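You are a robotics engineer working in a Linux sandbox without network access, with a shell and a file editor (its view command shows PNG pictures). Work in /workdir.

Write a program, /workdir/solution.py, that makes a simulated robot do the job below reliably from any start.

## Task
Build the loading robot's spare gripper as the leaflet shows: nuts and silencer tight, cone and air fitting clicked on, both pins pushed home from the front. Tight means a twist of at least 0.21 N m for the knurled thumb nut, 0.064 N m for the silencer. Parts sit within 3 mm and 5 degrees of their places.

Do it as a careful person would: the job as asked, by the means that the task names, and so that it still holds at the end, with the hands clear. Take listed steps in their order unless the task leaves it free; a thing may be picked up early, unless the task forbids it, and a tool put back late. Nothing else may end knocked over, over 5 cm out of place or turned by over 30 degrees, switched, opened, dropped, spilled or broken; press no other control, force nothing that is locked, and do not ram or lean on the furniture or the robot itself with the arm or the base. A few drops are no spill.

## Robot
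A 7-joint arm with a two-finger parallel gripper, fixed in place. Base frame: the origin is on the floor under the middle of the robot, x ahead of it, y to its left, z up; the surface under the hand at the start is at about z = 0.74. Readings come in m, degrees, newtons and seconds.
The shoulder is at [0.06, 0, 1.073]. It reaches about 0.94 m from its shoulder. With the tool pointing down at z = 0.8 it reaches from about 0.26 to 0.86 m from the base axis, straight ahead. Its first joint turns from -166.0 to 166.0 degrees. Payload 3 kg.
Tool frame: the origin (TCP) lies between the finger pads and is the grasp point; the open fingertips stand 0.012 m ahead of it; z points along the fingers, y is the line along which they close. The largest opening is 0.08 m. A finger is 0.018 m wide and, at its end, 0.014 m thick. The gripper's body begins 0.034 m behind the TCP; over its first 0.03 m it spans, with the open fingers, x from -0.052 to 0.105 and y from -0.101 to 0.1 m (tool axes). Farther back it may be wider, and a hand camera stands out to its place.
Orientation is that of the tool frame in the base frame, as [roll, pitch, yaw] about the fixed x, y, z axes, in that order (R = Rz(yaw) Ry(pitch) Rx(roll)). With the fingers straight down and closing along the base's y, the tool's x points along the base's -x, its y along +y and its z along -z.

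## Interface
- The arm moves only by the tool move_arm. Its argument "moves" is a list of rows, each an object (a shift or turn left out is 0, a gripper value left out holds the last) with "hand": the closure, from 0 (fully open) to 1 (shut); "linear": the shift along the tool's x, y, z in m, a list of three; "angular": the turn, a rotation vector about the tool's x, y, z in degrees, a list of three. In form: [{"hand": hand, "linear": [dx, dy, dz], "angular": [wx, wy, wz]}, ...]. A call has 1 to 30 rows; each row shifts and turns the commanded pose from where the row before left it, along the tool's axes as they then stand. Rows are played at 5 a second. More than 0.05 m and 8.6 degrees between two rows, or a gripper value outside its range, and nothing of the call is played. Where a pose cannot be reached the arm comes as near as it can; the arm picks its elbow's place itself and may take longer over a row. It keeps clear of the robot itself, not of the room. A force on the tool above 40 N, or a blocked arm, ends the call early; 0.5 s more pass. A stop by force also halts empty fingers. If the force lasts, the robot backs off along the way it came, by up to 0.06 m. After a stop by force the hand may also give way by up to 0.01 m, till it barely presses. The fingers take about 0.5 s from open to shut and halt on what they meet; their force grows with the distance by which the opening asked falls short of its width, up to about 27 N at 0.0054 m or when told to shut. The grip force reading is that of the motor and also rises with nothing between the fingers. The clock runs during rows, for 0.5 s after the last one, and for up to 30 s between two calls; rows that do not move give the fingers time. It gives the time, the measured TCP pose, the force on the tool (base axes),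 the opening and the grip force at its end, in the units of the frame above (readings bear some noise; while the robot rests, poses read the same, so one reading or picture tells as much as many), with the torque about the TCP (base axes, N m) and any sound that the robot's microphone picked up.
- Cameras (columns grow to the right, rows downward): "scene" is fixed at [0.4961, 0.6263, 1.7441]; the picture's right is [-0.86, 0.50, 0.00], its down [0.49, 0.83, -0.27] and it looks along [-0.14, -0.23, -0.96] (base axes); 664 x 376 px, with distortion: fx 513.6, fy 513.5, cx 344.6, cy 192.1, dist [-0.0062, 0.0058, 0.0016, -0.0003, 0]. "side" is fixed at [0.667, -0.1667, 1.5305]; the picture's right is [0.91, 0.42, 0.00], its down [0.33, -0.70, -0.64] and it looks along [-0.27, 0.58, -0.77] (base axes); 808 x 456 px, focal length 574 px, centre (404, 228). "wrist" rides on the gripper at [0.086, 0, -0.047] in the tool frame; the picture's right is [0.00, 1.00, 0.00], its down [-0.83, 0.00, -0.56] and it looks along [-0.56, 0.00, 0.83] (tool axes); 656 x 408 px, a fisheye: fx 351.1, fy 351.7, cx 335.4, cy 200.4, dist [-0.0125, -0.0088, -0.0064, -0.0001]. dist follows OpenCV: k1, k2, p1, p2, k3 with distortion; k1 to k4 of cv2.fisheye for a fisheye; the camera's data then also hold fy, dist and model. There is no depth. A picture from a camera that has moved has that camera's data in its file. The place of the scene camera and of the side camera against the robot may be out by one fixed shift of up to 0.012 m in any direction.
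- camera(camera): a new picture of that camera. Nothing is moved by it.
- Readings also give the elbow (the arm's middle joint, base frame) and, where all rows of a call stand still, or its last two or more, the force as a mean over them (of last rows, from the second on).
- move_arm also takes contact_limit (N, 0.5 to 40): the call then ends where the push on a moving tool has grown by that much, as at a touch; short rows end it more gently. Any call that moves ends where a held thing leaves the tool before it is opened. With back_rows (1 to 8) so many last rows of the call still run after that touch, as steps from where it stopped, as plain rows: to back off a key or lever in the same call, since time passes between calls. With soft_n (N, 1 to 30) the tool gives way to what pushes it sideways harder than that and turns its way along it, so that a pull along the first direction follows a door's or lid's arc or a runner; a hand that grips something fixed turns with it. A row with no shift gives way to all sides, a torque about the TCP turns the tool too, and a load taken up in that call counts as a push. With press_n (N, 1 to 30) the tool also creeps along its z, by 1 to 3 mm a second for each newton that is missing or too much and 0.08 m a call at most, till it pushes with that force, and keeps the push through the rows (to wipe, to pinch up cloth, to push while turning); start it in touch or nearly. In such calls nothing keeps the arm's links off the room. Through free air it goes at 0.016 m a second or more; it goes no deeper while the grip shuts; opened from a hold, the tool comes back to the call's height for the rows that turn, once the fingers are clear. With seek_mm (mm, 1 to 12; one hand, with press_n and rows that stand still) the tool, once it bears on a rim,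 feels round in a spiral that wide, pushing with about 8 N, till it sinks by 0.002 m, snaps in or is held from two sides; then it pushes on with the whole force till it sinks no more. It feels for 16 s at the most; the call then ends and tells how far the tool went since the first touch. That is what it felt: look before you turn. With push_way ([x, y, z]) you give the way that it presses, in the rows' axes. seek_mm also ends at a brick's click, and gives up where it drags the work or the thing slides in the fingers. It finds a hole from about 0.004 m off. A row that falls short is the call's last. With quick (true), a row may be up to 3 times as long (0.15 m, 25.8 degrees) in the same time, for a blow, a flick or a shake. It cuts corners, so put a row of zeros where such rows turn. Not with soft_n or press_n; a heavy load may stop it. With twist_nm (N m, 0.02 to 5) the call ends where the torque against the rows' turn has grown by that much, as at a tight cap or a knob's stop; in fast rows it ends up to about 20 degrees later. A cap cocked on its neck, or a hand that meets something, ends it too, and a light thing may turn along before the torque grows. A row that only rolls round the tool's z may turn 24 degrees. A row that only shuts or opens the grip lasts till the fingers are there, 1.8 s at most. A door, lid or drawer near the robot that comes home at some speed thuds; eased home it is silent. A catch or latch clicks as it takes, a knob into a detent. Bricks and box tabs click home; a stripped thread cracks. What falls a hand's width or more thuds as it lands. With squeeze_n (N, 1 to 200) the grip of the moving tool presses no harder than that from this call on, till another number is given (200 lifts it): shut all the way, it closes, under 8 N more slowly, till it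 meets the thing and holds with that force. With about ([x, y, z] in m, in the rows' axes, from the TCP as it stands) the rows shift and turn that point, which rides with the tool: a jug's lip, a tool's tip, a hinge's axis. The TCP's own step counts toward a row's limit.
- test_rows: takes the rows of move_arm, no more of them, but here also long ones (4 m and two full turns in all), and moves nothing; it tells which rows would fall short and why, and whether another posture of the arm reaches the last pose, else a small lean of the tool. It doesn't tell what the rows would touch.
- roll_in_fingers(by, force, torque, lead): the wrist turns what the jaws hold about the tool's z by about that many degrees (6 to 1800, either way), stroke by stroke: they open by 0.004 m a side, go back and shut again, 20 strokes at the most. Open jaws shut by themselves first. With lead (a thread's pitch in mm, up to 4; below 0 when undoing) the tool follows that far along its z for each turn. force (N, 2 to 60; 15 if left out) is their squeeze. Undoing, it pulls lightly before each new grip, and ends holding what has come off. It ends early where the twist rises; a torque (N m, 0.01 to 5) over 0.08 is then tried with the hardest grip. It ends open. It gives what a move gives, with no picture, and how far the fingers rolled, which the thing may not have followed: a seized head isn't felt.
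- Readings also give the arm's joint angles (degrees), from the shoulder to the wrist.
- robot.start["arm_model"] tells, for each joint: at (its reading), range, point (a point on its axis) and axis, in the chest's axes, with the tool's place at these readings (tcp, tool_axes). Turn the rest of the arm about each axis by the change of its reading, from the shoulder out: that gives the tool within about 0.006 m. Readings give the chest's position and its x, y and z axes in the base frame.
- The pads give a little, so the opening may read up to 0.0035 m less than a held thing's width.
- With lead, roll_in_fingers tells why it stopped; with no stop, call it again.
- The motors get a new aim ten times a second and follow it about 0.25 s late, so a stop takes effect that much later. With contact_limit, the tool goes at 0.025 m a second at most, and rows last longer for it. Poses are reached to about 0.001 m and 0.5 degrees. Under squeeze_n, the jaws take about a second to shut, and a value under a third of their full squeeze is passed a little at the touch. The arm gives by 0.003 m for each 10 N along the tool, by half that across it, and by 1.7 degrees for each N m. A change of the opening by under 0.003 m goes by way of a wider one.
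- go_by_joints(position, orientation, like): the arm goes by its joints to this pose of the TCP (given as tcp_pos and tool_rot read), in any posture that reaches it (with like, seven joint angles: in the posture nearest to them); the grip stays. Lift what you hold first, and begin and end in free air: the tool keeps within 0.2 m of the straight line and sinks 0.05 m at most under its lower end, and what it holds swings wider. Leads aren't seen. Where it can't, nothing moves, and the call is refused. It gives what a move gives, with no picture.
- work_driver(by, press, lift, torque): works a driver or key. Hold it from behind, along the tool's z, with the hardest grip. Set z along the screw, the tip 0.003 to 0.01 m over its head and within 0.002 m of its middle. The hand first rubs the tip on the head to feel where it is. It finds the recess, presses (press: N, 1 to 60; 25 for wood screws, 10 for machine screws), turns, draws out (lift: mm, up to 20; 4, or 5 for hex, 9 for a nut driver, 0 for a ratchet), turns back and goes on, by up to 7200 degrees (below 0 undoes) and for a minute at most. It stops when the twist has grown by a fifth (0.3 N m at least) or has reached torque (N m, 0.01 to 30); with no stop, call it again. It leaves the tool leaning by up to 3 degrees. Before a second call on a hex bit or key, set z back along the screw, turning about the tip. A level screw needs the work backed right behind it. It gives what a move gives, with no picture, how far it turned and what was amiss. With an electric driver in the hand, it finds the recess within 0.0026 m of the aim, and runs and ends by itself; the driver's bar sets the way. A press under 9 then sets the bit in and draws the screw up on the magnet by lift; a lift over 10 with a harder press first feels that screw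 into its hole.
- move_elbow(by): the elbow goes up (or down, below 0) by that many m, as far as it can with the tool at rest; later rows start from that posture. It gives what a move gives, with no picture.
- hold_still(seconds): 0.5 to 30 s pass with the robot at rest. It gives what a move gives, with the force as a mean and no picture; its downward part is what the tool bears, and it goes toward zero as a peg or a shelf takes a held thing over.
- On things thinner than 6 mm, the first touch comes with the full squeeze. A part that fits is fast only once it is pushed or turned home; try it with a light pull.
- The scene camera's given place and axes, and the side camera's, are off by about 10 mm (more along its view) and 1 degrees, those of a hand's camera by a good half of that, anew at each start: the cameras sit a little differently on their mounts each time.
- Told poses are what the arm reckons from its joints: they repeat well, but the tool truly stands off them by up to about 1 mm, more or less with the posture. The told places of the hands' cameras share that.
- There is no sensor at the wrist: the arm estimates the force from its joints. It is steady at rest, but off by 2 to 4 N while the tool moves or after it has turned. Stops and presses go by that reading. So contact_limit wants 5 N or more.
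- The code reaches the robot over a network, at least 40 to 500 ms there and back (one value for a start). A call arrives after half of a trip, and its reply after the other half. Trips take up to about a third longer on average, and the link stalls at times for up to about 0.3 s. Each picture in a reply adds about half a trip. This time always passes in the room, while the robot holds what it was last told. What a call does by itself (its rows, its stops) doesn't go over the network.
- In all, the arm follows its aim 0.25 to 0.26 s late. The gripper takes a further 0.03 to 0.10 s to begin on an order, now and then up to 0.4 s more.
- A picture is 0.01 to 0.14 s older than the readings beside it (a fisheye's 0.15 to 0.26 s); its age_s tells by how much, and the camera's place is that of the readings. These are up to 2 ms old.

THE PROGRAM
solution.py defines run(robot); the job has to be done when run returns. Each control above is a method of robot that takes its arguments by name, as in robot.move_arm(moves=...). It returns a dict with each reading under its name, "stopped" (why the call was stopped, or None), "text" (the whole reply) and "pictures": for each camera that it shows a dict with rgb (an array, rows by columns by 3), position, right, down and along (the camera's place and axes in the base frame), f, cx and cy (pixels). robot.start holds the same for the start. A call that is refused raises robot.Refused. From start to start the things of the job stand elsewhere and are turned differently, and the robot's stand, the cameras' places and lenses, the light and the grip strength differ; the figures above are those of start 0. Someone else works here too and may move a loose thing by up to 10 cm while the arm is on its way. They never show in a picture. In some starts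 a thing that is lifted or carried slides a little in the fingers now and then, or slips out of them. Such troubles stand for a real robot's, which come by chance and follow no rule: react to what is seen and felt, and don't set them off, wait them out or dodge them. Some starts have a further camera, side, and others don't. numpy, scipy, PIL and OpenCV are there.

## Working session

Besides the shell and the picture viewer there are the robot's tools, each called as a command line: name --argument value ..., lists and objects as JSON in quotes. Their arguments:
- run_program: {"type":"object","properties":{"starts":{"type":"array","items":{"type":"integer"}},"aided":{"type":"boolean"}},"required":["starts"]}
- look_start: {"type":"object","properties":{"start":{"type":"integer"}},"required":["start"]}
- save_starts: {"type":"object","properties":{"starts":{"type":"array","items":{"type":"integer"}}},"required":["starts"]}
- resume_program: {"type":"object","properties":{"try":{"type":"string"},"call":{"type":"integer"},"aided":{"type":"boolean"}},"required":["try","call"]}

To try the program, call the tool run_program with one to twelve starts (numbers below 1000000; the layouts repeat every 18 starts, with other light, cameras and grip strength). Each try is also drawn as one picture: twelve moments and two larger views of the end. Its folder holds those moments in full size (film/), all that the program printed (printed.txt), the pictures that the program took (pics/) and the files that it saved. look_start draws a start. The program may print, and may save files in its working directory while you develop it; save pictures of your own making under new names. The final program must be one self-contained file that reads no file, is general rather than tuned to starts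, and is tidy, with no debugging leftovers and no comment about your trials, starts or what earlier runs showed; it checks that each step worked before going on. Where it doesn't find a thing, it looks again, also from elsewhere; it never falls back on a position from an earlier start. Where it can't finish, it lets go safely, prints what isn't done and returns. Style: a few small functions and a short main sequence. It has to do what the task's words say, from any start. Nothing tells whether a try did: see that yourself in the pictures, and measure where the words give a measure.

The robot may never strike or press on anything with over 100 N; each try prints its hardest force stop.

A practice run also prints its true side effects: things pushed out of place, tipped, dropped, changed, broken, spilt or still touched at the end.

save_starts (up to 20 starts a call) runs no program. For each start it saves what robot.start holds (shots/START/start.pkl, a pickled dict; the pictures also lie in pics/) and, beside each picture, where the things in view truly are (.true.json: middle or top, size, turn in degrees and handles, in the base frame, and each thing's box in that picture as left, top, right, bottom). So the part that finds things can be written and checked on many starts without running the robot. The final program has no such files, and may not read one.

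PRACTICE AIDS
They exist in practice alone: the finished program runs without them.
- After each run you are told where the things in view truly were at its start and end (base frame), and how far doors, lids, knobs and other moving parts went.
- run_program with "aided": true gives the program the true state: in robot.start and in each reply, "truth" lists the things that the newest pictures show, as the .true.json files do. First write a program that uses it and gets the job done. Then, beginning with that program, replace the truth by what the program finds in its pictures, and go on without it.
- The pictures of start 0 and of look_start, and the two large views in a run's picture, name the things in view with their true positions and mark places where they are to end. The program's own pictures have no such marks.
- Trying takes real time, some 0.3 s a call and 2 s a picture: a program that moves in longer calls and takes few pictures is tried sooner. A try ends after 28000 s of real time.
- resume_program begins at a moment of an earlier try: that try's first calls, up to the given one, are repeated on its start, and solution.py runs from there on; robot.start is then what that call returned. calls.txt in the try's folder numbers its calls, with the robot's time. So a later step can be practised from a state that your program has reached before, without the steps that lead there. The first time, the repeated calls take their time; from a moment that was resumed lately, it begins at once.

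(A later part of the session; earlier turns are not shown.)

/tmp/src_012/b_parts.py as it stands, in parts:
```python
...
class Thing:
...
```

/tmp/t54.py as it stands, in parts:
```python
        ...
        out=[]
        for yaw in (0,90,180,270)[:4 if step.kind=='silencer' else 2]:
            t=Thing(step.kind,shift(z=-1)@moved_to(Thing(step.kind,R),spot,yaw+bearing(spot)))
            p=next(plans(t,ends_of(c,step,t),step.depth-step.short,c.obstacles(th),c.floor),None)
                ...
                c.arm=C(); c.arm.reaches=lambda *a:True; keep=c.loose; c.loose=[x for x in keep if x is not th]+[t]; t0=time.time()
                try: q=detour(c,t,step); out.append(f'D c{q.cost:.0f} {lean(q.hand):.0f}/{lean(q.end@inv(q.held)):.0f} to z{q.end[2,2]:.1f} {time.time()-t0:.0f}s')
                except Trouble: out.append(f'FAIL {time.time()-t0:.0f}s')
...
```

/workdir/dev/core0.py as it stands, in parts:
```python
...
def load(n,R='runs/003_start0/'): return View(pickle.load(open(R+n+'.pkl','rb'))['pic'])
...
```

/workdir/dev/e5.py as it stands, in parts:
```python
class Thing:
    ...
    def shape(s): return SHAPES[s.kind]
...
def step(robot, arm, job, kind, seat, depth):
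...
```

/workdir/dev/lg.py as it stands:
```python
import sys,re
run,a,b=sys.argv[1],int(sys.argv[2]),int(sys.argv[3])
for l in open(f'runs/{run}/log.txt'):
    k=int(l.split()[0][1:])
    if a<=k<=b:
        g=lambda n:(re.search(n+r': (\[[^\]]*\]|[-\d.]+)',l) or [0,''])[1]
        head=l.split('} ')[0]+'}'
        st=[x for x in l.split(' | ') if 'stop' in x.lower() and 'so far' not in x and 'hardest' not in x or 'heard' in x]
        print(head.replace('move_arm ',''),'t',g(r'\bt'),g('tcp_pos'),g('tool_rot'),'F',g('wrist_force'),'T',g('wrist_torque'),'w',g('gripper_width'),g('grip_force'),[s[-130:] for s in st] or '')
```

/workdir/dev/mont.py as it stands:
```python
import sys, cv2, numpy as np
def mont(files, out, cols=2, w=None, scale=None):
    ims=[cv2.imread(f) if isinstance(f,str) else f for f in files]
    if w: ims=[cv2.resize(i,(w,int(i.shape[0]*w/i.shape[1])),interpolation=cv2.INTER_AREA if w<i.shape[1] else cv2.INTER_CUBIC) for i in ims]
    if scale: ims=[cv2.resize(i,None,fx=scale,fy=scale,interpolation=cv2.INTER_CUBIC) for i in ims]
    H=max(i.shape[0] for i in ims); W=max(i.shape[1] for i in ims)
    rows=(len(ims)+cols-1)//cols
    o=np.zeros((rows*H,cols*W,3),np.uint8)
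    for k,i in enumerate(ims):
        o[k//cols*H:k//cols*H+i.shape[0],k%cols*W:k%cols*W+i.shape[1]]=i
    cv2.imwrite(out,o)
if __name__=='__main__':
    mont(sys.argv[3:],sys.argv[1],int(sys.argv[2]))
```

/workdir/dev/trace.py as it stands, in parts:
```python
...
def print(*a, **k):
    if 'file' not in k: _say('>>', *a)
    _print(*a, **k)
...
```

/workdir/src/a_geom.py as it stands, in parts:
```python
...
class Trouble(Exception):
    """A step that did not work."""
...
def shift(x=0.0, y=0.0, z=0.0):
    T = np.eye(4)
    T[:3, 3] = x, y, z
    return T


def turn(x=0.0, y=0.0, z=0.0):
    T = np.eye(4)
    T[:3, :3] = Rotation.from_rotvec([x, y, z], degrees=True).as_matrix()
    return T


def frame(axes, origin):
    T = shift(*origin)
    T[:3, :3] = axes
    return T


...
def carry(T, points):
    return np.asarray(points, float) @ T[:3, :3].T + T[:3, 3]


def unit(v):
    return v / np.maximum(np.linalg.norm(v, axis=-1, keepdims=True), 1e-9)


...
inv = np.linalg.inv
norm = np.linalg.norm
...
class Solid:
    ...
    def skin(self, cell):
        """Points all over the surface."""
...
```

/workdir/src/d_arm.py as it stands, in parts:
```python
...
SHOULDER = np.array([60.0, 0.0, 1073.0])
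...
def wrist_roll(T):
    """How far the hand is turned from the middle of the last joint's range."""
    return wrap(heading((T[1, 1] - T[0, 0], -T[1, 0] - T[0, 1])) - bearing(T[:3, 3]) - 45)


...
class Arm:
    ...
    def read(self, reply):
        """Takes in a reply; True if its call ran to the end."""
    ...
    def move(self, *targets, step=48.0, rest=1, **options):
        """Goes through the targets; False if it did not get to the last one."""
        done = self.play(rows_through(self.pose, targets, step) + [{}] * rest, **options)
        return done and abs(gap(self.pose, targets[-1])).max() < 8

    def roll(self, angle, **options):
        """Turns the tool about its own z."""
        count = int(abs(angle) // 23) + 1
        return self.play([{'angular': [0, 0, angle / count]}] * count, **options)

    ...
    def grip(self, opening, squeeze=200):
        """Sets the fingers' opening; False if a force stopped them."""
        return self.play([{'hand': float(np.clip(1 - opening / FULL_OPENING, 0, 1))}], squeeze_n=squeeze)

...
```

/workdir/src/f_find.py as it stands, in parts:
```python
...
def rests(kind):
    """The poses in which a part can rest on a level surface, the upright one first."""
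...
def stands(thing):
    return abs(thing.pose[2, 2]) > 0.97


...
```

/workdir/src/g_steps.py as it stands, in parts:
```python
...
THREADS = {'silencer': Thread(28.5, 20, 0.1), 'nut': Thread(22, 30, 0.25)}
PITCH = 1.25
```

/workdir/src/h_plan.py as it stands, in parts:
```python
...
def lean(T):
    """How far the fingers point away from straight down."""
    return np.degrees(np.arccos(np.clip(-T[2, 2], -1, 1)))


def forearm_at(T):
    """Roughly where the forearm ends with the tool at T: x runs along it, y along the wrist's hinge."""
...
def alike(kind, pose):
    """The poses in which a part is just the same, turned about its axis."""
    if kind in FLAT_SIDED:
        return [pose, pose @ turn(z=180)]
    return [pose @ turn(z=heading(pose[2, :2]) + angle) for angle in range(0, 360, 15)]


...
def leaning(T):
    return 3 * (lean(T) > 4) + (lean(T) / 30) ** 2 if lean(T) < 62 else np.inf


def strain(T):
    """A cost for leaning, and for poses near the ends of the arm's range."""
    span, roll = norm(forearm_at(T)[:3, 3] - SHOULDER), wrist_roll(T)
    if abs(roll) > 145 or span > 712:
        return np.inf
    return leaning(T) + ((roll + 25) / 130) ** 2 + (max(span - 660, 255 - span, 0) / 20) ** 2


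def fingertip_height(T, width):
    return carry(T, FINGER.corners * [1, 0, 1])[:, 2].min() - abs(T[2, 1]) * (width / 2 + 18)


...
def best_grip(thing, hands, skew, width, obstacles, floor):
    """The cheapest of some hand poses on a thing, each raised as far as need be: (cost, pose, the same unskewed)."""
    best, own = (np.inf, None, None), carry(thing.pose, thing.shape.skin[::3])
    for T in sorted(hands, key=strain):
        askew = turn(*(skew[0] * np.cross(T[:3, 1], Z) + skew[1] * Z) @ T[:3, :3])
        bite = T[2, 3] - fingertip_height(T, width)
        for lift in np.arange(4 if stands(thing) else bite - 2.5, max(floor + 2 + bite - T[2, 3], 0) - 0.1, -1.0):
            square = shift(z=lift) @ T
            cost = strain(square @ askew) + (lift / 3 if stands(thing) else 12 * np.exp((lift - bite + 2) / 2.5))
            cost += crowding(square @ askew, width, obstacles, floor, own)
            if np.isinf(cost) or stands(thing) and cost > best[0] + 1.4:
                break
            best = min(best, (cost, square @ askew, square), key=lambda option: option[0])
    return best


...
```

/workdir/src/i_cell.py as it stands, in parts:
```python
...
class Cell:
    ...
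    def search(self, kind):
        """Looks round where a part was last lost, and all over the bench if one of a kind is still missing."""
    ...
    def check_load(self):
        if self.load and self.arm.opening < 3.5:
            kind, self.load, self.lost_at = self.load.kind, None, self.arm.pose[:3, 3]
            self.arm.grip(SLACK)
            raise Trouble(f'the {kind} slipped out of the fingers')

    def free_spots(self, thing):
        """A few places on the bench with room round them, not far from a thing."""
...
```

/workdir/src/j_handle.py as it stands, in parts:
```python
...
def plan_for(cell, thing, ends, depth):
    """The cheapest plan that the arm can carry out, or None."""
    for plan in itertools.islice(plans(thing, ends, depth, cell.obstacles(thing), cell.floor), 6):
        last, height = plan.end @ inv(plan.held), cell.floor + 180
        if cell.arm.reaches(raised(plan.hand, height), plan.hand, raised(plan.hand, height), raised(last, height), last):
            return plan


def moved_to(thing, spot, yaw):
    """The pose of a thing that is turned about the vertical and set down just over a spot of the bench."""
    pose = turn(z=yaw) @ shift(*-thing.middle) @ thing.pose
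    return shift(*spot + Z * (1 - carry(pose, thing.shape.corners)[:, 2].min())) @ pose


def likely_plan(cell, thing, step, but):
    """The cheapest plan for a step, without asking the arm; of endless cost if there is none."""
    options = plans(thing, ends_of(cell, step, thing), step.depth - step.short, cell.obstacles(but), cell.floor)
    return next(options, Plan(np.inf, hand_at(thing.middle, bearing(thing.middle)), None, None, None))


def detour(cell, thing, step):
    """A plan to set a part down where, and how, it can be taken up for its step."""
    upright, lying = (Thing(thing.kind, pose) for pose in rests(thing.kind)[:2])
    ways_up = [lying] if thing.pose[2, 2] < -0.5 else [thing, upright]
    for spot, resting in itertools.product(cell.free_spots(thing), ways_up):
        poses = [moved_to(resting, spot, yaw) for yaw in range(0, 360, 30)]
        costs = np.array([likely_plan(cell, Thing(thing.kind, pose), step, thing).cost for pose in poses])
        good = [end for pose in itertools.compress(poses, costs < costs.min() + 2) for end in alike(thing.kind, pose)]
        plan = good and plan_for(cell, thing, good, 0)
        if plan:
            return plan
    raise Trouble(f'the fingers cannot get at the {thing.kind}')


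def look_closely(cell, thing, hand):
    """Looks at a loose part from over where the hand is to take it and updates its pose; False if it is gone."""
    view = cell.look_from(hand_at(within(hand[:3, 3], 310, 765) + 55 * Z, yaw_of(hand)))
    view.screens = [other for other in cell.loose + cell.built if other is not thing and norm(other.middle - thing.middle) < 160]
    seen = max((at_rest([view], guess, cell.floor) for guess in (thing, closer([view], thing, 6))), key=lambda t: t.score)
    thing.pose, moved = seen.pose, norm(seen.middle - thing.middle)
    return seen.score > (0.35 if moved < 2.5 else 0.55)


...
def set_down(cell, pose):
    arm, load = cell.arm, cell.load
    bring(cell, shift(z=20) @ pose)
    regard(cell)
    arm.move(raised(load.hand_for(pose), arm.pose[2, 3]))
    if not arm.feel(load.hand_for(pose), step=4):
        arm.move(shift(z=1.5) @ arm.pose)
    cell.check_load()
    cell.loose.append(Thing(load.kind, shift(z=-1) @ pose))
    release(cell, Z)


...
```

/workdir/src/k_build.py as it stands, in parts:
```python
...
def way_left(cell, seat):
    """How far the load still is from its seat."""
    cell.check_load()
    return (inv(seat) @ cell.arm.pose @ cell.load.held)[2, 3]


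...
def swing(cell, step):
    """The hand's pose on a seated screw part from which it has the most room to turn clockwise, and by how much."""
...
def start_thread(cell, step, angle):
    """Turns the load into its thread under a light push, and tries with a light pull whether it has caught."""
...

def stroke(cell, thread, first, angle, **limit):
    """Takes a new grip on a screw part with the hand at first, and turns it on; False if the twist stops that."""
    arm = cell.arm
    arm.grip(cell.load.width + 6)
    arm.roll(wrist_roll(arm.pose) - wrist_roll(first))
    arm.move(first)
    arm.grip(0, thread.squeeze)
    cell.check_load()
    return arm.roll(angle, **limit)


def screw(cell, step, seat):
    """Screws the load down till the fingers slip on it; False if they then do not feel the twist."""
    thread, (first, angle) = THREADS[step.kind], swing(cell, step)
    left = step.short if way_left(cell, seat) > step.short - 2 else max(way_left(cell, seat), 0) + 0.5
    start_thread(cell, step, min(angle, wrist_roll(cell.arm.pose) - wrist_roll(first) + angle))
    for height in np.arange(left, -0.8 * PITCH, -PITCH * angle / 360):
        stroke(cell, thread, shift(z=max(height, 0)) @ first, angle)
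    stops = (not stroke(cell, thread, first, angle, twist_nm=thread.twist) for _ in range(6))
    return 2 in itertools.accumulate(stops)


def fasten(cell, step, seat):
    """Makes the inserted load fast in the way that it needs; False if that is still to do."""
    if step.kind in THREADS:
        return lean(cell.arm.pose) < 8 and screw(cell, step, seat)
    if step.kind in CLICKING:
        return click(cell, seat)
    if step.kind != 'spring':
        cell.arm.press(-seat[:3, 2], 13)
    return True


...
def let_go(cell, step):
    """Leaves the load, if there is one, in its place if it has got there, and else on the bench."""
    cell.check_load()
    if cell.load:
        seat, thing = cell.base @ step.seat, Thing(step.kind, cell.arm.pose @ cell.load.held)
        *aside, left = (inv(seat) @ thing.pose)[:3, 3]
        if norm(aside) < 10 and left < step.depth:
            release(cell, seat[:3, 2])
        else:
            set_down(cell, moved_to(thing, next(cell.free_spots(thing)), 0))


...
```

```bash
cd /workdir; python3 - <<'P'
s=open('src/j_handle.py').read()
s=s.replace("""        plan = good and plan_for(cell, thing, good, 0)
        if plan:
            return plan
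""","""        for over in (1, 5, 10) if good else ():
            plan = plan_for(cell, thing, shift(z=over) @ good, 0)
            if plan:
                return plan
""")
s=s.replace('''    """The pose of a thing that is turned about the vertical and set down just over a spot of the bench."""
    pose = turn(z=yaw) @ shift(*-thing.middle) @ thing.pose
    return shift(*spot + Z * (1 - carry(pose, thing.shape.corners)[:, 2].min())) @ pose
''','''    """The pose of a thing that is turned about the vertical and set on a spot of the bench."""
    pose = turn(z=yaw) @ shift(*-thing.middle) @ thing.pose
    return shift(*spot - Z * carry(pose, thing.shape.corners)[:, 2].min()) @ pose
''')
s=s.replace("""    cell.loose.append(Thing(load.kind, shift(z=-1) @ pose))
""","""    cell.loose.append(Thing(load.kind, shift(z=cell.floor - carry(pose, load.shape.corners)[:, 2].min()) @ pose))
""")
open('src/j_handle.py','w').write(s)
s=open('src/k_build.py').read()
s=s.replace("set_down(cell, moved_to(thing, next(cell.free_spots(thing)), 0))","set_down(cell, moved_to(thing, next(cell.free_spots(thing)) + Z, 0))")
open('src/k_build.py','w').write(s)
s=open('src/h_plan.py').read()
s=s.replace("""    best, own = (np.inf, None, None), carry(thing.pose, thing.shape.skin[::3])
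""","""    best, own, upright = (np.inf, None, None), carry(thing.pose, thing.shape.skin[::3]), thing.pose[2, 2] > 0.97
""").replace("np.arange(4 if stands(thing) else","np.arange(4 if upright else").replace("(lift / 3 if stands(thing) else","(lift / 3 if upright else").replace("np.isinf(cost) or stands(thing) and","np.isinf(cost) or upright and")
open('src/h_plan.py','w').write(s)
s=open('/tmp/t54.py').read().replace("shift(z=-1)@moved_to","moved_to").replace("to z{q.end[2,2]:.1f}","to z{q.end[2,2]:.1f} over {carry(q.end,t.shape.corners)[:,2].min()-c.floor:.0f} at{inv(q.held)[:3,3].round()}").replace("[:4 if step.kind=='silencer' else 2]","[:1]")
open('/tmp/t54.py','w').write(s)
P
export OMP_NUM_THREADS=1; (timeout 550 python3 /tmp/t54.py 014_start51 fitting silencer barrel piston nut > /tmp/o1 2>&1 &  timeout 550 python3 /tmp/t54.py 014_start51 bush cone jaw pin pad > /tmp/o2 2>&1; wait); cat /tmp/o1 /tmp/o2
```

```text
fitting 2 [0.6 0.8 0. ] ['c19 28/60 z27']
fitting -90 [-0.  0. -1.] ['D c21 40/52 to z0.0 over 10 at[ 0.  0. -3.] 86s']
silencer -9 [-0.3 -0.9 -0.2] ['c30 49/43 z20']
silencer -90 [-0.  0. -1.] ['D c14 55/26 to z-0.2 over 10 at[ 0. -0.  6.] 95s']
barrel 0 [-0.1 -1.   0. ] ['c25 45/45 z46']
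piston -8 [ 0.9 -0.5 -0.1] ['c19 38/60 z98']
piston -90 [-0.  0. -1.] ['D c21 55/27 to z-0.1 over 10 at[-0.  0. 68.] 12s']
nut 35 [-0.7  0.4  0.6] ['c8 0/55 z20']
nut 0 [-0.1 -1.   0. ] ['c13 35/55 z20']
nut -90 [-0.  0. -1.] ['FAIL 6s']
bush 0 [ 0.5 -0.9  0. ] ['D c17 30/60 to z1.0 over 1 at[ 3. -5. 34.] 31s']
bush -90 [-0.  0. -1.] ['FAIL 59s']
cone 0 [0.5 0.9 0. ] ['c15 30/60 z14']
cone -34 [ 0.5  0.6 -0.6] ['D c12 34/6 to z0.0 over 1 at[4. 4. 5.] 10s']
cone -90 [-0.  0. -1.] ['D c25 40/50 to z0.0 over 5 at[-0. -0. -1.] 24s']
jaw 0 [-0. -1.  0.] ['c15 35/55 z73']
jaw -2 [-1.  0. -0.] ['c30 32/60 z60']
jaw -90 [-0.  0. -1.] ['D c25 40/50 to z0.0 over 1 at[0. 0. 8.] 15s']
pin 0 [-0.5 -0.9  0. ] ['c12 0/32 z71']
pin -90 [-0.  0. -1.] ['D c18 45/45 to z0.0 over 10 at[ 0. -0. 23.] 98s']
pad 0 [-0. -1.  0.] ['c14 45/45 z27']
pad 0 [1. 0. 0.] ['c17 30/60 z27']
```

```bash
cd /workdir; python3 - <<'P'
s=open('src/j_handle.py').read()
a=s.index("def detour"); b=s.index("def look_closely")
s=s[:a]+'''def better_poses(cell, thing, step):
    """Sets of poses on the bench from which a part can be taken for its step; if it is top down, level ones."""
    level = min(rests(thing.kind), key=lambda pose: abs(pose[2, 2]))
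    top_down = thing.pose[2, 2] < -0.5
    for spot, rest in itertools.product(cell.free_spots(thing), [level] if top_down else [thing.pose, rests(thing.kind)[0]]):
        poses = [moved_to(Thing(thing.kind, rest), spot, yaw) for yaw in range(0, 360, 30)]
        costs = np.array([likely_plan(cell, Thing(thing.kind, pose), step, thing).cost for pose in poses])
        if top_down or np.isfinite(costs).any():
            yield [end for pose in itertools.compress(poses, costs <= costs.min() + 2) for end in alike(thing.kind, pose)]


def detour(cell, thing, step):
    """A plan to set a part down in a better pose, as low over the bench as the fingers allow."""
    for ends in better_poses(cell, thing, step):
        for over in (1, 5, 10):
            plan = plan_for(cell, thing, shift(z=over) @ ends, 0)
            if plan:
                return plan
    raise Trouble(f'the fingers cannot get at the {thing.kind}')


'''+s[b:]
open('src/j_handle.py','w').write(s)
P
export OMP_NUM_THREADS=1; (timeout 550 python3 /tmp/t54.py 014_start51 barrel nut head collar > /tmp/o1 2>&1 &  timeout 550 python3 /tmp/t54.py 014_start51 bush cone jaw > /tmp/o2 2>&1; wait); cat /tmp/o1 /tmp/o2; python3 dev/lg.py 014_start36 719 733 | cut -c1-210; grep "^#72[1-4]" runs/014_start36/log.txt | grep -o "joint angles[^|]*"
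```

```text
collar 0 [-0.1 -1.   0. ] ['D c19 40/50 to z1.0 over 5 at[-1. -8. 14.] 22s']
barrel 0 [-0.1 -1.   0. ] ['c25 45/45 z46']
head 0 [-0. -1.  0.] ['FAIL 3s']
head 0 [-1.  0.  0.] ['c12 45/45 z33']
head -90 [-0.  0. -1.] ['FAIL 1s']
nut 35 [-0.7  0.4  0.6] ['c8 0/55 z20']
nut 0 [-0.1 -1.   0. ] ['c13 35/55 z20']
nut -90 [-0.  0. -1.] ['D c32 35/55 to z0.0 over 10 at[ 0. -0.  1.] 8s']
bush 0 [ 0.5 -0.9  0. ] ['D c17 30/60 to z1.0 over 1 at[ 3. -5. 34.] 32s']
bush -90 [-0.  0. -1.] ['D c33 40/50 to z0.0 over 5 at[ 0. -0.  9.] 28s']
cone 0 [0.5 0.9 0. ] ['c15 30/60 z14']
cone -34 [ 0.5  0.6 -0.6] ['D c12 34/6 to z0.0 over 1 at[4. 4. 5.] 10s']
cone -90 [-0.  0. -1.] ['D c25 40/50 to z0.0 over 5 at[-0. -0. -1.] 25s']
jaw 0 [-0. -1.  0.] ['c15 35/55 z73']
jaw -2 [-1.  0. -0.] ['c30 32/60 z60']
jaw -90 [-0.  0. -1.] ['D c25 40/50 to z0.0 over 1 at[0. 0. 8.] 16s']
#719 n=2 {} t 1324.7 [0.4363, 0.1394, 0.7654] [179.8, 19.0, -135.1] F [-0.9, -1.1, -0.4] T [0.3, -0.05, 0.19] w 0.0236 0.1 
#720 n=1 {'squeeze_n': 200} t 1326.0 [0.4364, 0.1394, 0.7649] [179.8, 19.0, -135.1] F [-0.7, -1.2, 0.1] T [0.25, -0.05, 0.2] w 0.0144 39.7 
#721 n=2 {} t 1327.3 [0.4364, 0.1394, 0.7649] [179.8, 19.0, -135.1] F [-0.7, -1.5, 0.0] T [0.27, -0.05, 0.2] w 0.0144 40.1 
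#722 n=3 {} t 1328.8 [0.4365, 0.1395, 0.7854] [179.8, 19.0, -135.1] F [-2.4, 0.0, 0.1] T [0.07, -0.15, 0.01] w 0.0144 39.5 
#723 n=14 {} t 1332.3 [0.3342, 0.3092, 0.9684] [-151.5, 17.3, -125.1] F [-1.6, 0.0, 1.6] T [0.03, -0.14, 0.32] w 0.0144 40.1 
#724 n=3 {} t 1333.4 [0.3349, 0.3089, 0.9709] [-151.5, 17.8, -125.2] F [-3.6, -0.9, 1.7] T [0.27, -0.22, 0.26] w 0.0144 40.3 
#725 n=11 {} t 1336.5 [0.2043, 0.3064, 0.7892] [-151.6, 17.1, -125.0] F [-2.3, -0.3, -1.4] T [0.3, -0.38, 0.23] w 0.0144 40.5 
#726 camera n=0 {'camera': 'wrist'} t    F  T  w   
#727 n=2 {} t 1338.6 [0.2083, 0.3109, 0.7891] [-151.1, 17.6, -124.9] F [-2.2, 1.0, -0.7] T [0.02, -0.14, 0.1] w 0.0144 40.3 
#728 n=10 {'contact_limit': 8} t 1341.3 [0.2076, 0.3113, 0.7632] [-151.7, 18.1, -125.0] F [-0.7, 0.0, 2.5] T [-0.01, 0.01, 0.04] w 0.0144 40.0 ["he force on the tool changed by as much as was asked; the command
#729 n=2 {} t 1342.6 [0.2076, 0.3112, 0.7648] [-151.6, 18.1, -125.0] F [-1.2, -0.3, 1.4] T [0.13, -0.08, -0.06] w 0.0144 39.9 
#730 n=1 {'squeeze_n': 200} t 1343.9 [0.2078, 0.311, 0.7654] [-151.7, 18.1, -125.1] F [0.6, -1.5, 4.6] T [0.17, 0.15, -0.04] w 0.024 0.0 
#731 n=4 {} t 1345.6 [0.2079, 0.3113, 0.7929] [-151.7, 18.1, -125.1] F [0.0, -0.8, 0.3] T [0.14, -0.18, -0.03] w 0.0244 0.0 
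#732 n=7 {} t 1347.4 [0.2088, 0.3115, 0.923] [-151.6, 18.4, -124.5] F [0.2, -1.4, -0.1] T [0.09, 0.01, -0.01] w 0.0244 0.1 
#733 go_by_joints n=0 {'position': [0.3590225558616372, 0.3754803737693544, 1.08], 'orientation': [-180.0, 1.2722218725854067e-14, -135.04304495936344], 'like': [np.float64(51.467119041508454), -10, 0, 131, 0, 
joint angles: [42.0, 22.9, -12.8, 144.2, 117.8, 10.9, -130.6]
joint angles: [40.9, 18.8, -11.3, 146.4, 111.7, 9.0, -124.8]
joint angles: [133.7, 23.3, -72.8, 129.5, 163.6, -32.8, -152.8] 
joint angles: [134.7, 22.9, -73.7, 129.8, 162.8, -32.6, -152.0] 
```

```bash
cd /workdir; cat > /tmp/t55.py <<'P'
exec(open('/workdir/dev/tools.py').read())
import re
rows=[]
for f in sorted(glob.glob('/workdir/runs/014_*/log.txt')):
    for l in open(f):
        m=re.search(r'tcp_pos: (\[.*?\]) \| tool_rot: (\[.*?\]).*joint angles: (\[.*?\])',l)
        if m:
            p,r,j=map(eval,m.groups()); T=frame(Rotation.from_euler('xyz',r,degrees=True).as_matrix(),np.array(p)*1000)
            a=forearm_at(T)[:3,0]; b=unit(np.cross(np.cross(Z,a),a))@T[:3,2]
            rows.append((b,np.degrees(np.arccos(a@T[:3,2])),lean(T),*j,int(f.split('start')[1][:2]),int(l.split()[0][1:])))
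R=np.array(rows); 
for lo,hi in ((-1,0),(0,.1),(.1,.2),(.2,.3),(.3,.5),(.5,1)):
    k=(R[:,0]>=lo)&(R[:,0]<hi); print(lo,hi,k.sum(),'|q5| max',abs(R[k,7]).max(),'q6',R[k,8].min(),R[k,8].max(),'|q3|',abs(R[k,5]).max(), sorted(set(R[k,10].astype(int).tolist())) if k.sum()<200 else '')
k=(abs(R[:,7])>95)|(R[:,8]<0)
for r in R[k][::3]: print(r.round(2))
P
OMP_NUM_THREADS=1 python3 /tmp/t55.py
```

```text
-1 0 54 |q5| max 156.0 q6 -17.4 53.3 |q3| 107.7 [36, 38, 39, 42, 46, 48, 50, 51, 52]
0 0.1 73 |q5| max 146.9 q6 -20.8 18.6 |q3| 141.0 [36, 38, 39, 40, 42, 43, 44, 46, 48, 50, 51, 52]
0.1 0.2 151 |q5| max 74.4 q6 -1.3 38.2 |q3| 135.1 [36, 38, 39, 40, 42, 43, 44, 46, 48, 50, 51, 52]
0.2 0.3 621 |q5| max 80.8 q6 6.8 50.3 |q3| 112.1 
0.3 0.5 2017 |q5| max 163.7 q6 -32.8 66.2 |q3| 114.1 
0.5 1 5558 |q5| max 152.5 q6 27.2 99.8 |q3| 121.2 
[  0.04   5.1   19.9   82.6   10.3  -29.2  155.6  -17.9   -4.3   27.7   36.    55.  ]
[  -0.12   11.66   19.1    40.6    16.8   -10.8   147.5   109.1     8.2  -122.1    36.    716.  ]
[  -0.19   14.55   19.     42.     22.8   -12.8   144.3   117.6    10.9  -130.5    36.    719.  ]
[  -0.14   12.47   19.     40.9    18.8   -11.3   146.4   111.7     9.   -124.8    36.    722.  ]
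[  0.07  33.06  32.78 127.7   39.4  -33.8  137.8  146.9  -20.1  -99.7   36.   725.  ]
[  0.    33.26  33.27 126.5   43.8  -30.7  136.8  140.9  -17.6  -90.2   36.   729.  ]
[   0.36   41.13   33.42  153.     26.5   -69.3   138.5   163.7   -32.6  -131.     36.    732.  ]
[  -0.56   39.65   50.3   144.2    45.7   -90.7   164.5   142.9    50.7  -116.6    39.     69.  ]
[   0.69   48.11   44.3   123.4    51.7   -65.3   157.6   152.4    55.7  -120.2    39.     73.  ]
[   0.69   48.31   44.4   123.4    51.7   -65.3   157.6   152.5    55.7  -120.3    39.     76.  ]
[  0.1    5.73  19.9   40.9    3.3    3.1  157.2  -18.5   -0.4   17.5   39.   225.  ]
[  0.08   4.71   3.01  22.    17.6    3.5  160.    39.5   -0.6  -59.2   39.   708.  ]
[  0.05   6.2   20.    65.7    9.5  -14.5  151.   -52.5   -0.3   59.3   43.   165.  ]
[  0.08   4.74   3.9   29.7   18.     2.9  160.2    0.8   -2.   -13.6   43.   706.  ]
[  0.07   4.11   3.61  42.3   17.7   -0.3  161.5   -1.5   -2.8   -1.5   43.   728.  ]
[  0.02   4.    20.    17.6    7.5  -18.7  154.3  -59.9   -2.9   60.    44.   164.  ]
[  0.09   5.03   3.2  -21.7   18.1    4.   160.6    9.1   -1.7  -27.2   44.   671.  ]
[  0.05   3.18   3.7   -9.3   17.4    6.1  162.1   29.2   -3.6  -32.8   44.   694.  ]
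[  0.1    5.58   0.28  29.6   13.7   -1.9  166.7  -27.9   -0.6   42.6   46.   246.  ]
[  0.08   4.74   4.   -21.6    6.1   13.   173.3   11.6   -3.4  -20.6   46.   673.  ]
[ -0.02   1.31   4.1  -19.8   15.3   10.7  171.3   11.3  -10.6  -21.    46.   676.  ]
[  0.05   2.99   4.   -20.7    9.1   11.7  172.9   11.    -5.9  -20.3   46.   679.  ]
[  -0.51   33.     55.5   -39.6    61.7    89.    148.7  -139.3    52.7    96.5    48.    729.  ]
[  -0.6    38.27   56.05  -37.8    63.7    83.4   148.2  -146.3    52.     99.6    48.    732.  ]
[  -0.6    38.46   56.14  -37.8    63.7    83.4   148.3  -146.5    52.2    99.7    48.    735.  ]
[  -0.21   15.83   56.14  -49.2    60.5   107.7   147.5  -118.3    49.8    84.     48.    738.  ]
[  0.1    5.79   0.3  -39.4   11.4   -0.5  169.6   -7.7   -1.3  -11.3   50.   336.  ]
[  0.03   1.73  20.1   47.5    7.8   -5.8  157.1  -22.1   -5.3   19.4   51.    60.  ]
[  -0.33   47.6    53.2    24.9    31.4    -3.4   126.1  -114.4    39.1   -25.1    51.     67.  ]
[  -0.36   48.15   52.7    24.7    35.9    -2.9   123.6  -116.     39.7   -22.     51.     70.  ]
[  -0.61   37.6    49.5  -105.5    62.     56.    119.3  -153.1    33.6   -73.4    52.     72.  ]
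[  -0.64   39.77   49.1  -103.7    65.7    53.8   117.4  -156.     35.3   -72.8    52.     75.  ]
[  -0.62   38.11   49.1  -104.4    62.6    54.9   118.8  -153.6    34.4   -73.     52.     78.  ]
[  -0.5    44.11   51.1  -100.4    87.9    63.2   125.4  -135.9    19.5    38.     52.     82.  ]
[  -0.48   43.05   51.1   -99.1    83.     63.6   125.9  -135.8    17.3    42.4    52.     85.  ]
```

```bash
cd /workdir; python3 - <<'P'
s=open('src/h_plan.py').read()
old=s[s.index("def strain"):s.index("def fingertip_height")]
new='''def strain(T):
    """A cost for leaning, for poses near the ends of the arm's range, and for a wrist that is bent backward."""
    (along, *_, wrist), roll = forearm_at(T)[:3].T, wrist_roll(T)
    span, bend = norm(wrist - SHOULDER), unit(along * along[2] - Z) @ T[:3, 2]
    if abs(roll) > 145 or span > 712 or bend < -0.35:
        return np.inf
    return leaning(T) + norm([(roll + 25) / 130, max(span - 660, 255 - span, 0) / 20, min(bend, 0) / 0.08]) ** 2


'''
open('src/h_plan.py','w').write(s.replace(old,new))
s=open('src/k_build.py').read()
old=s[s.index("def stroke"):s.index("def fasten")]
new='''def stroke(cell, thread, first, angle, **limit):
    """Takes a new grip on a screw part with the hand at first, and turns it on. Returns how far the hand turned."""
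    arm = cell.arm
    arm.grip(cell.load.width + 6)
    arm.roll(wrist_roll(arm.pose) - wrist_roll(first))
    arm.move(first)
    if not arm.grip(0, thread.squeeze):
        arm.grip(0, thread.squeeze)
    cell.check_load()
    arm.roll(angle, **limit)
    return wrist_roll(first) - wrist_roll(arm.pose)


def screw(cell, step, seat):
    """Screws the load down till the fingers slip on it; False if they then do not feel the twist twice."""
    thread, (first, angle) = THREADS[step.kind], swing(cell, step)
    left = step.short if way_left(cell, seat) > step.short - 2 else max(way_left(cell, seat), 0) + 0.5
    start_thread(cell, step, min(angle, wrist_roll(cell.arm.pose) - wrist_roll(first) + angle))
    while left > -0.8 * PITCH:
        left -= PITCH * max(stroke(cell, thread, shift(z=max(left, 0)) @ first, angle), 10) / 360
    stops = (stroke(cell, thread, first, angle, twist_nm=thread.twist) < angle - 5 for _ in range(6))
    return 2 in itertools.accumulate(stops)


'''
open('src/k_build.py','w').write(s.replace(old,new))
P
cat dev/fake.py
```

```text
"""kinematic stand-in for the robot: catches plain errors; pictures are stale"""
import sys; sys.path.insert(0,'/workdir/dev')
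exec(open('/workdir/dev/tools.py').read())
s=int(sys.argv[1]); b,L=pickle.load(open(f'/tmp/found{s}.pkl','rb')); pic=raw(RUNS[s],5)['pic']
class Fake:
    class Refused(Exception): pass
    def __init__(f): f.T=hand_at(carry(b,[0,-100,250]),0); f.w=80; f.start=f.rep(); f.n=0; f.t=0
    def rep(f,**k): return dict(tool_rot=Rotation.from_matrix(f.T[:3,:3]).as_euler('xyz',degrees=True),tcp_pos=f.T[:3,3]/1000,gripper_width=f.w/1000,wrist_force=[0,0,0],**{'joint angles':[0]*7},text='heard: snap',**k)
    def move_arm(f,moves,**k):
        assert 1<=len(moves)<=30; f.n+=1; f.t+=.9+.2*len(moves)
        for r in moves:
            l,a=np.array(r.get('linear',[0,0,0]))*1000,np.array(r.get('angular',[0,0,0]))
            assert norm(l)<=50 and (norm(a)<=8.6 or norm(a[:2])+norm(l)==0 and abs(a[2])<=24),(l,a)
            f.T=f.T@nudge(np.r_[l,a]); assert abs(wrist_roll(f.T))<160
            if 'hand' in r: f.w=80*(1-r['hand']) if r['hand']<1 else f.w-9
        return f.rep(stopped='twist' if 'twist_nm' in k else None)
    def test_rows(f,moves): assert len(moves)<=30,len(moves); return dict(text='ok')
    def camera(f,camera):
        C=f.T@CAMERA; return dict(pictures=dict(wrist=dict(pic,position=C[:3,3]/1000,right=C[:3,0],down=C[:3,1],along=C[:3,2])))
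def init(c,arm):
    c.arm,c.base=arm,b; c.floor=b[2,3]+BENCH; c.load=None; c.lost_at=None; c.built=[Thing('base',b)]; c.fixtures=[Thing(k,T) for k,T,_ in L[:3]]; c.loose=[Thing(k,T) for k,T,_ in L[3:]]
Cell.__init__=init
View.lacks=lambda *a:False
refined=lambda v,t,*a,**k:Thing(t.kind,t.pose,0.8); closer=lambda v,t,b:t
def start_thread(*a): pass
Cell.check_load=lambda c:None
_sd=set_down
def set_down(c,p):
    print('  set down',c.load.kind,carry(inv(b),p[:3,3]).round(),(inv(b)@p)[:3,2].round(1),'lean',lean(c.arm.pose).round(),'cpu',round(time.process_time())); _sd(c,p)
_pf=plan_for
def plan_for(c,t,e,d):
    p=_pf(c,t,e,d)
    if p and not stands(t) and t.kind!='pin' or p and p.cost>17: print('  plan',t.kind,f'c{p.cost:.1f} lean {lean(p.hand):.0f}/{lean(p.end @ inv(p.held)):.0f} at {inv(p.held)[:3, 3].round()}')
    return p
r=Fake(); run(r); print(s,'calls',r.n,'t',round(r.t),'cpu',round(time.process_time()))
```

```bash
cd /workdir; sed -i 's/unit(along \* along\[2\] - Z) @ T\[:3, 2\]/unit(np.cross(np.cross(Z, wrist - SHOULDER), along)) @ T[:3, 2]/' src/h_plan.py; sed -i "s/            f.T=f.T@nudge(np.r_\[l,a\]);/            f.T=f.T@nudge(np.r_[l,a]*(0.2 if 'twist_nm' in k else 1));/" dev/fake.py; ls /tmp/found*.pkl | wc -l; export OMP_NUM_THREADS=1; seq 0 17 | timeout 570 xargs -P2 -I{} sh -c 'python3 dev/fake.py {} > /tmp/fk{}.txt 2>&1'; for s in $(seq 0 17); do cat /tmp/fk$s.txt | grep -v "is built"; done
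```

```text
18
Stopped: the silencer is not in its place. Not fitted: silencer, collar, barrel, piston, spring, head, nut, nut, bush, cone, jaw, jaw, pin, pin, pad, pad.
0 calls 765 t 1132 cpu 5
Stopped: the silencer is not in its place. Not fitted: silencer, collar, barrel, piston, spring, head, nut, nut, bush, cone, jaw, jaw, pin, pin, pad, pad.
1 calls 718 t 1070 cpu 5
Stopped: the silencer is not in its place. Not fitted: silencer, collar, barrel, piston, spring, head, nut, nut, bush, cone, jaw, jaw, pin, pin, pad, pad.
2 calls 715 t 1075 cpu 5
  plan silencer c22.8 lean 48/38 at [-3. -9. 23.]
Stopped: the silencer is not in its place. Not fitted: silencer, collar, barrel, piston, spring, head, nut, nut, bush, cone, jaw, jaw, pin, pin, pad, pad.
3 calls 696 t 1041 cpu 9
Stopped: the silencer is not in its place. Not fitted: silencer, collar, barrel, piston, spring, head, nut, nut, bush, cone, jaw, jaw, pin, pin, pad, pad.
4 calls 719 t 1080 cpu 5
Stopped: the silencer is not in its place. Not fitted: silencer, collar, barrel, piston, spring, head, nut, nut, bush, cone, jaw, jaw, pin, pin, pad, pad.
5 calls 715 t 1064 cpu 5
  plan fitting c31.6 lean 14/15 at [6. 7. 5.]
  set down fitting [335. -50. -23.] [0.5 0.8 0. ] lean 14.0 cpu 21
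  plan fitting c20.3 lean 29/60 at [ 6.  6. 27.]
Stopped: the silencer is not in its place. Not fitted: silencer, collar, barrel, piston, spring, head, nut, nut, bush, cone, jaw, jaw, pin, pin, pad, pad.
6 calls 732 t 1105 cpu 29
  plan fitting c29.9 lean 30/60 at [ 6.  7. 27.]
Stopped: the silencer is not in its place. Not fitted: silencer, collar, barrel, piston, spring, head, nut, nut, bush, cone, jaw, jaw, pin, pin, pad, pad.
7 calls 721 t 1090 cpu 8
Stopped: the silencer is not in its place. Not fitted: silencer, collar, barrel, piston, spring, head, nut, nut, bush, cone, jaw, jaw, pin, pin, pad, pad.
8 calls 715 t 1076 cpu 5
  plan fitting c17.2 lean 0/6 at [ 6.  7. 16.]
  set down fitting [ 366. -155.  -23.] [0.5 0.9 0. ] lean 0.0 cpu 23
  plan fitting c19.6 lean 45/45 at [ 6.  6. 27.]
Stopped: the silencer is not in its place. Not fitted: silencer, collar, barrel, piston, spring, head, nut, nut, bush, cone, jaw, jaw, pin, pin, pad, pad.
9 calls 729 t 1091 cpu 30
Stopped: the silencer is not in its place. Not fitted: silencer, collar, barrel, piston, spring, head, nut, nut, bush, cone, jaw, jaw, pin, pin, pad, pad.
10 calls 715 t 1072 cpu 5
Stopped: the silencer is not in its place. Not fitted: silencer, collar, barrel, piston, spring, head, nut, nut, bush, cone, jaw, jaw, pin, pin, pad, pad.
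11 calls 765 t 1133 cpu 5
Stopped: the silencer is not in its place. Not fitted: silencer, collar, barrel, piston, spring, head, nut, nut, bush, cone, jaw, jaw, pin, pin, pad, pad.
12 calls 718 t 1071 cpu 5
  plan silencer c4.8 lean 1/2 at [-2. -6. 23.]
  set down silencer [ 370. -114.  -19.] [ 0.3  1.  -0.2] lean 1.0 cpu 12
  plan silencer c24.4 lean 49/43 at [-2. -9. 23.]
Stopped: the silencer is not in its place. Not fitted: silencer, collar, barrel, piston, spring, head, nut, nut, bush, cone, jaw, jaw, pin, pin, pad, pad.
13 calls 664 t 1001 cpu 18
Stopped: the silencer is not in its place. Not fitted: silencer, collar, barrel, piston, spring, head, nut, nut, bush, cone, jaw, jaw, pin, pin, pad, pad.
14 calls 870 t 1221 cpu 5
  plan silencer c25.1 lean 27/58 at [-3. -9. 24.]
Stopped: the silencer is not in its place. Not fitted: silencer, collar, barrel, piston, spring, head, nut, nut, bush, cone, jaw, jaw, pin, pin, pad, pad.
15 calls 652 t 980 cpu 11
  plan silencer c10.6 lean 3/3 at [-2. -7.  5.]
  set down silencer [ 346. -142.  -20.] [ 0.7 -0.7 -0.1] lean 3.0 cpu 16
  plan silencer c20.7 lean 42/48 at [-2. -9. 23.]
Stopped: the silencer is not in its place. Not fitted: silencer, collar, barrel, piston, spring, head, nut, nut, bush, cone, jaw, jaw, pin, pin, pad, pad.
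16 calls 755 t 1090 cpu 21
Stopped: the silencer is not in its place. Not fitted: silencer, collar, barrel, piston, spring, head, nut, nut, bush, cone, jaw, jaw, pin, pin, pad, pad.
17 calls 765 t 1133 cpu 5
```

```bash
cd /workdir; grep -n "nudge" dev/fake.py; sed -n '/^def swing/,/^def fasten/p' src/k_build.py | head -5; cat /tmp/fk1.txt; sed -i 's/^r=Fake(); run(r)/_st=stroke\ndef stroke(*a,**k):\n    r=_st(*a,**k)\n    if k and os.environ.get("V"): print(r,a[3])\n    return r\nr=Fake(); run(r)/' dev/fake.py; V=1 OMP_NUM_THREADS=1 python3 dev/fake.py 1 | head -5
```

```text
14:            f.T=f.T@nudge(np.r_[l,a]*(0.2 if 'twist_nm' in k else 1)); assert abs(wrist_roll(f.T))<160
def swing(cell, step):
    """The hand's pose on a seated screw part from which it has the most room to turn clockwise, and by how much."""
    seat, width = cell.base @ step.seat, GRIPS[step.kind][0][1]
    point, obstacles = carry(seat, [0, 0, THREADS[step.kind].height]), near(cell.obstacles(), seat)
    hands = [hand_at(point, bearing(point) + 45 + roll) for roll in range(135, -136, -5)]
Stopped: the silencer is not in its place. Not fitted: silencer, collar, barrel, piston, spring, head, nut, nut, bush, cone, jaw, jaw, pin, pin, pad, pad.
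1 calls 718 t 1070 cpu 5
15.0 75
15.0 75
15.0 75
15.0 75
15.0 75
```

```bash
cd /workdir; sed -i 's/    stops = (stroke(cell, thread, first, angle, twist_nm=thread.twist) < angle - 5 for _ in range(6))/    stops = (int(stroke(cell, thread, first, angle, twist_nm=thread.twist) < angle - 5) for _ in range(6))/' src/k_build.py; export OMP_NUM_THREADS=1; seq 0 17 | timeout 570 xargs -P2 -I{} sh -c 'python3 dev/fake.py {} > /tmp/fk{}.txt 2>&1'; for s in $(seq 0 17); do cat /tmp/fk$s.txt | grep -v "is built"; done
```

```text
  plan jaw c10.5 lean 2/2 at [-10.  -0.  73.]
  set down jaw [357. -92. -24.] [ 0.1  1.  -0. ] lean 2.0 cpu 17
  plan jaw c22.4 lean 32/60 at [-13.  -0.  73.]
  plan pin c17.5 lean 9/33 at [-4. -7. 71.]
  plan pin c17.7 lean 12/44 at [-4. -7. 71.]
0 calls 501 t 941 cpu 45
  plan pin c19.1 lean 11/30 at [ 9.  3. 71.]
1 calls 483 t 926 cpu 28
  plan pin c17.1 lean 1/32 at [-4. -7. 71.]
  plan pin c19.4 lean 25/25 at [-5. -9. 71.]
2 calls 489 t 930 cpu 36
  plan silencer c22.8 lean 48/38 at [-3. -9. 23.]
3 calls 491 t 931 cpu 35
  plan pin c18.9 lean 10/33 at [-4. -8. 66.]
  plan pin c18.1 lean 11/44 at [-4. -7. 71.]
4 calls 488 t 933 cpu 39
  plan pin c17.6 lean 14/32 at [ 8.  2. 71.]
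5 calls 496 t 948 cpu 38
  plan fitting c31.6 lean 14/15 at [6. 7. 5.]
  set down fitting [335. -50. -23.] [0.5 0.8 0. ] lean 14.0 cpu 22
  plan fitting c20.3 lean 29/60 at [ 6.  6. 27.]
6 calls 502 t 949 cpu 65
  plan fitting c29.9 lean 30/60 at [ 6.  7. 27.]
  plan pin c17.1 lean 1/32 at [-4. -7. 71.]
  plan pin c17.6 lean 1/43 at [-4. -7. 71.]
7 calls 489 t 934 cpu 48
  plan pin c20.0 lean 15/31 at [ 9.  3. 71.]
8 calls 434 t 865 cpu 35
  plan fitting c17.2 lean 0/6 at [ 6.  7. 16.]
  set down fitting [ 366. -155.  -23.] [0.5 0.9 0. ] lean 0.0 cpu 22
  plan fitting c19.6 lean 45/45 at [ 6.  6. 27.]
  plan pin c17.1 lean 10/33 at [-4. -7. 71.]
  plan pin c17.6 lean 10/44 at [-4. -7. 71.]
9 calls 501 t 941 cpu 56
  plan pin c20.6 lean 11/30 at [10.  3. 71.]
10 calls 489 t 933 cpu 35
  plan pin c19.6 lean 27/25 at [10.  3. 71.]
  plan pin c20.1 lean 15/32 at [ 9.  3. 71.]
11 calls 492 t 939 cpu 22
  plan jaw c30.7 lean 34/60 at [-0. -7. 73.]
12 calls 491 t 944 cpu 38
  plan silencer c4.8 lean 1/2 at [-2. -6. 23.]
  set down silencer [ 370. -114.  -19.] [ 0.3  1.  -0.2] lean 1.0 cpu 13
  plan silencer c24.4 lean 49/43 at [-2. -9. 23.]
  plan pin c17.9 lean 12/33 at [-4. -7. 71.]
  plan pin c18.6 lean 1/43 at [-4. -8. 71.]
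13 calls 505 t 955 cpu 51
  plan pin c17.5 lean 11/33 at [-4. -7. 71.]
  plan pin c19.7 lean 1/2 at [-3. -6. 20.]
  set down pin [ 330. -192.  -23.] [ 0.8  0.6 -0. ] lean 1.0 cpu 59
14 calls 521 t 967 cpu 68
  plan silencer c25.1 lean 27/58 at [-3. -9. 24.]
15 calls 494 t 930 cpu 35
  plan silencer c10.6 lean 3/3 at [-2. -7.  5.]
  set down silencer [ 346. -142.  -20.] [ 0.7 -0.7 -0.1] lean 3.0 cpu 16
  plan silencer c20.7 lean 42/48 at [-2. -9. 23.]
16 calls 524 t 988 cpu 52
  plan pin c21.2 lean 16/32 at [ 9.  3. 71.]
17 calls 488 t 928 cpu 28
```

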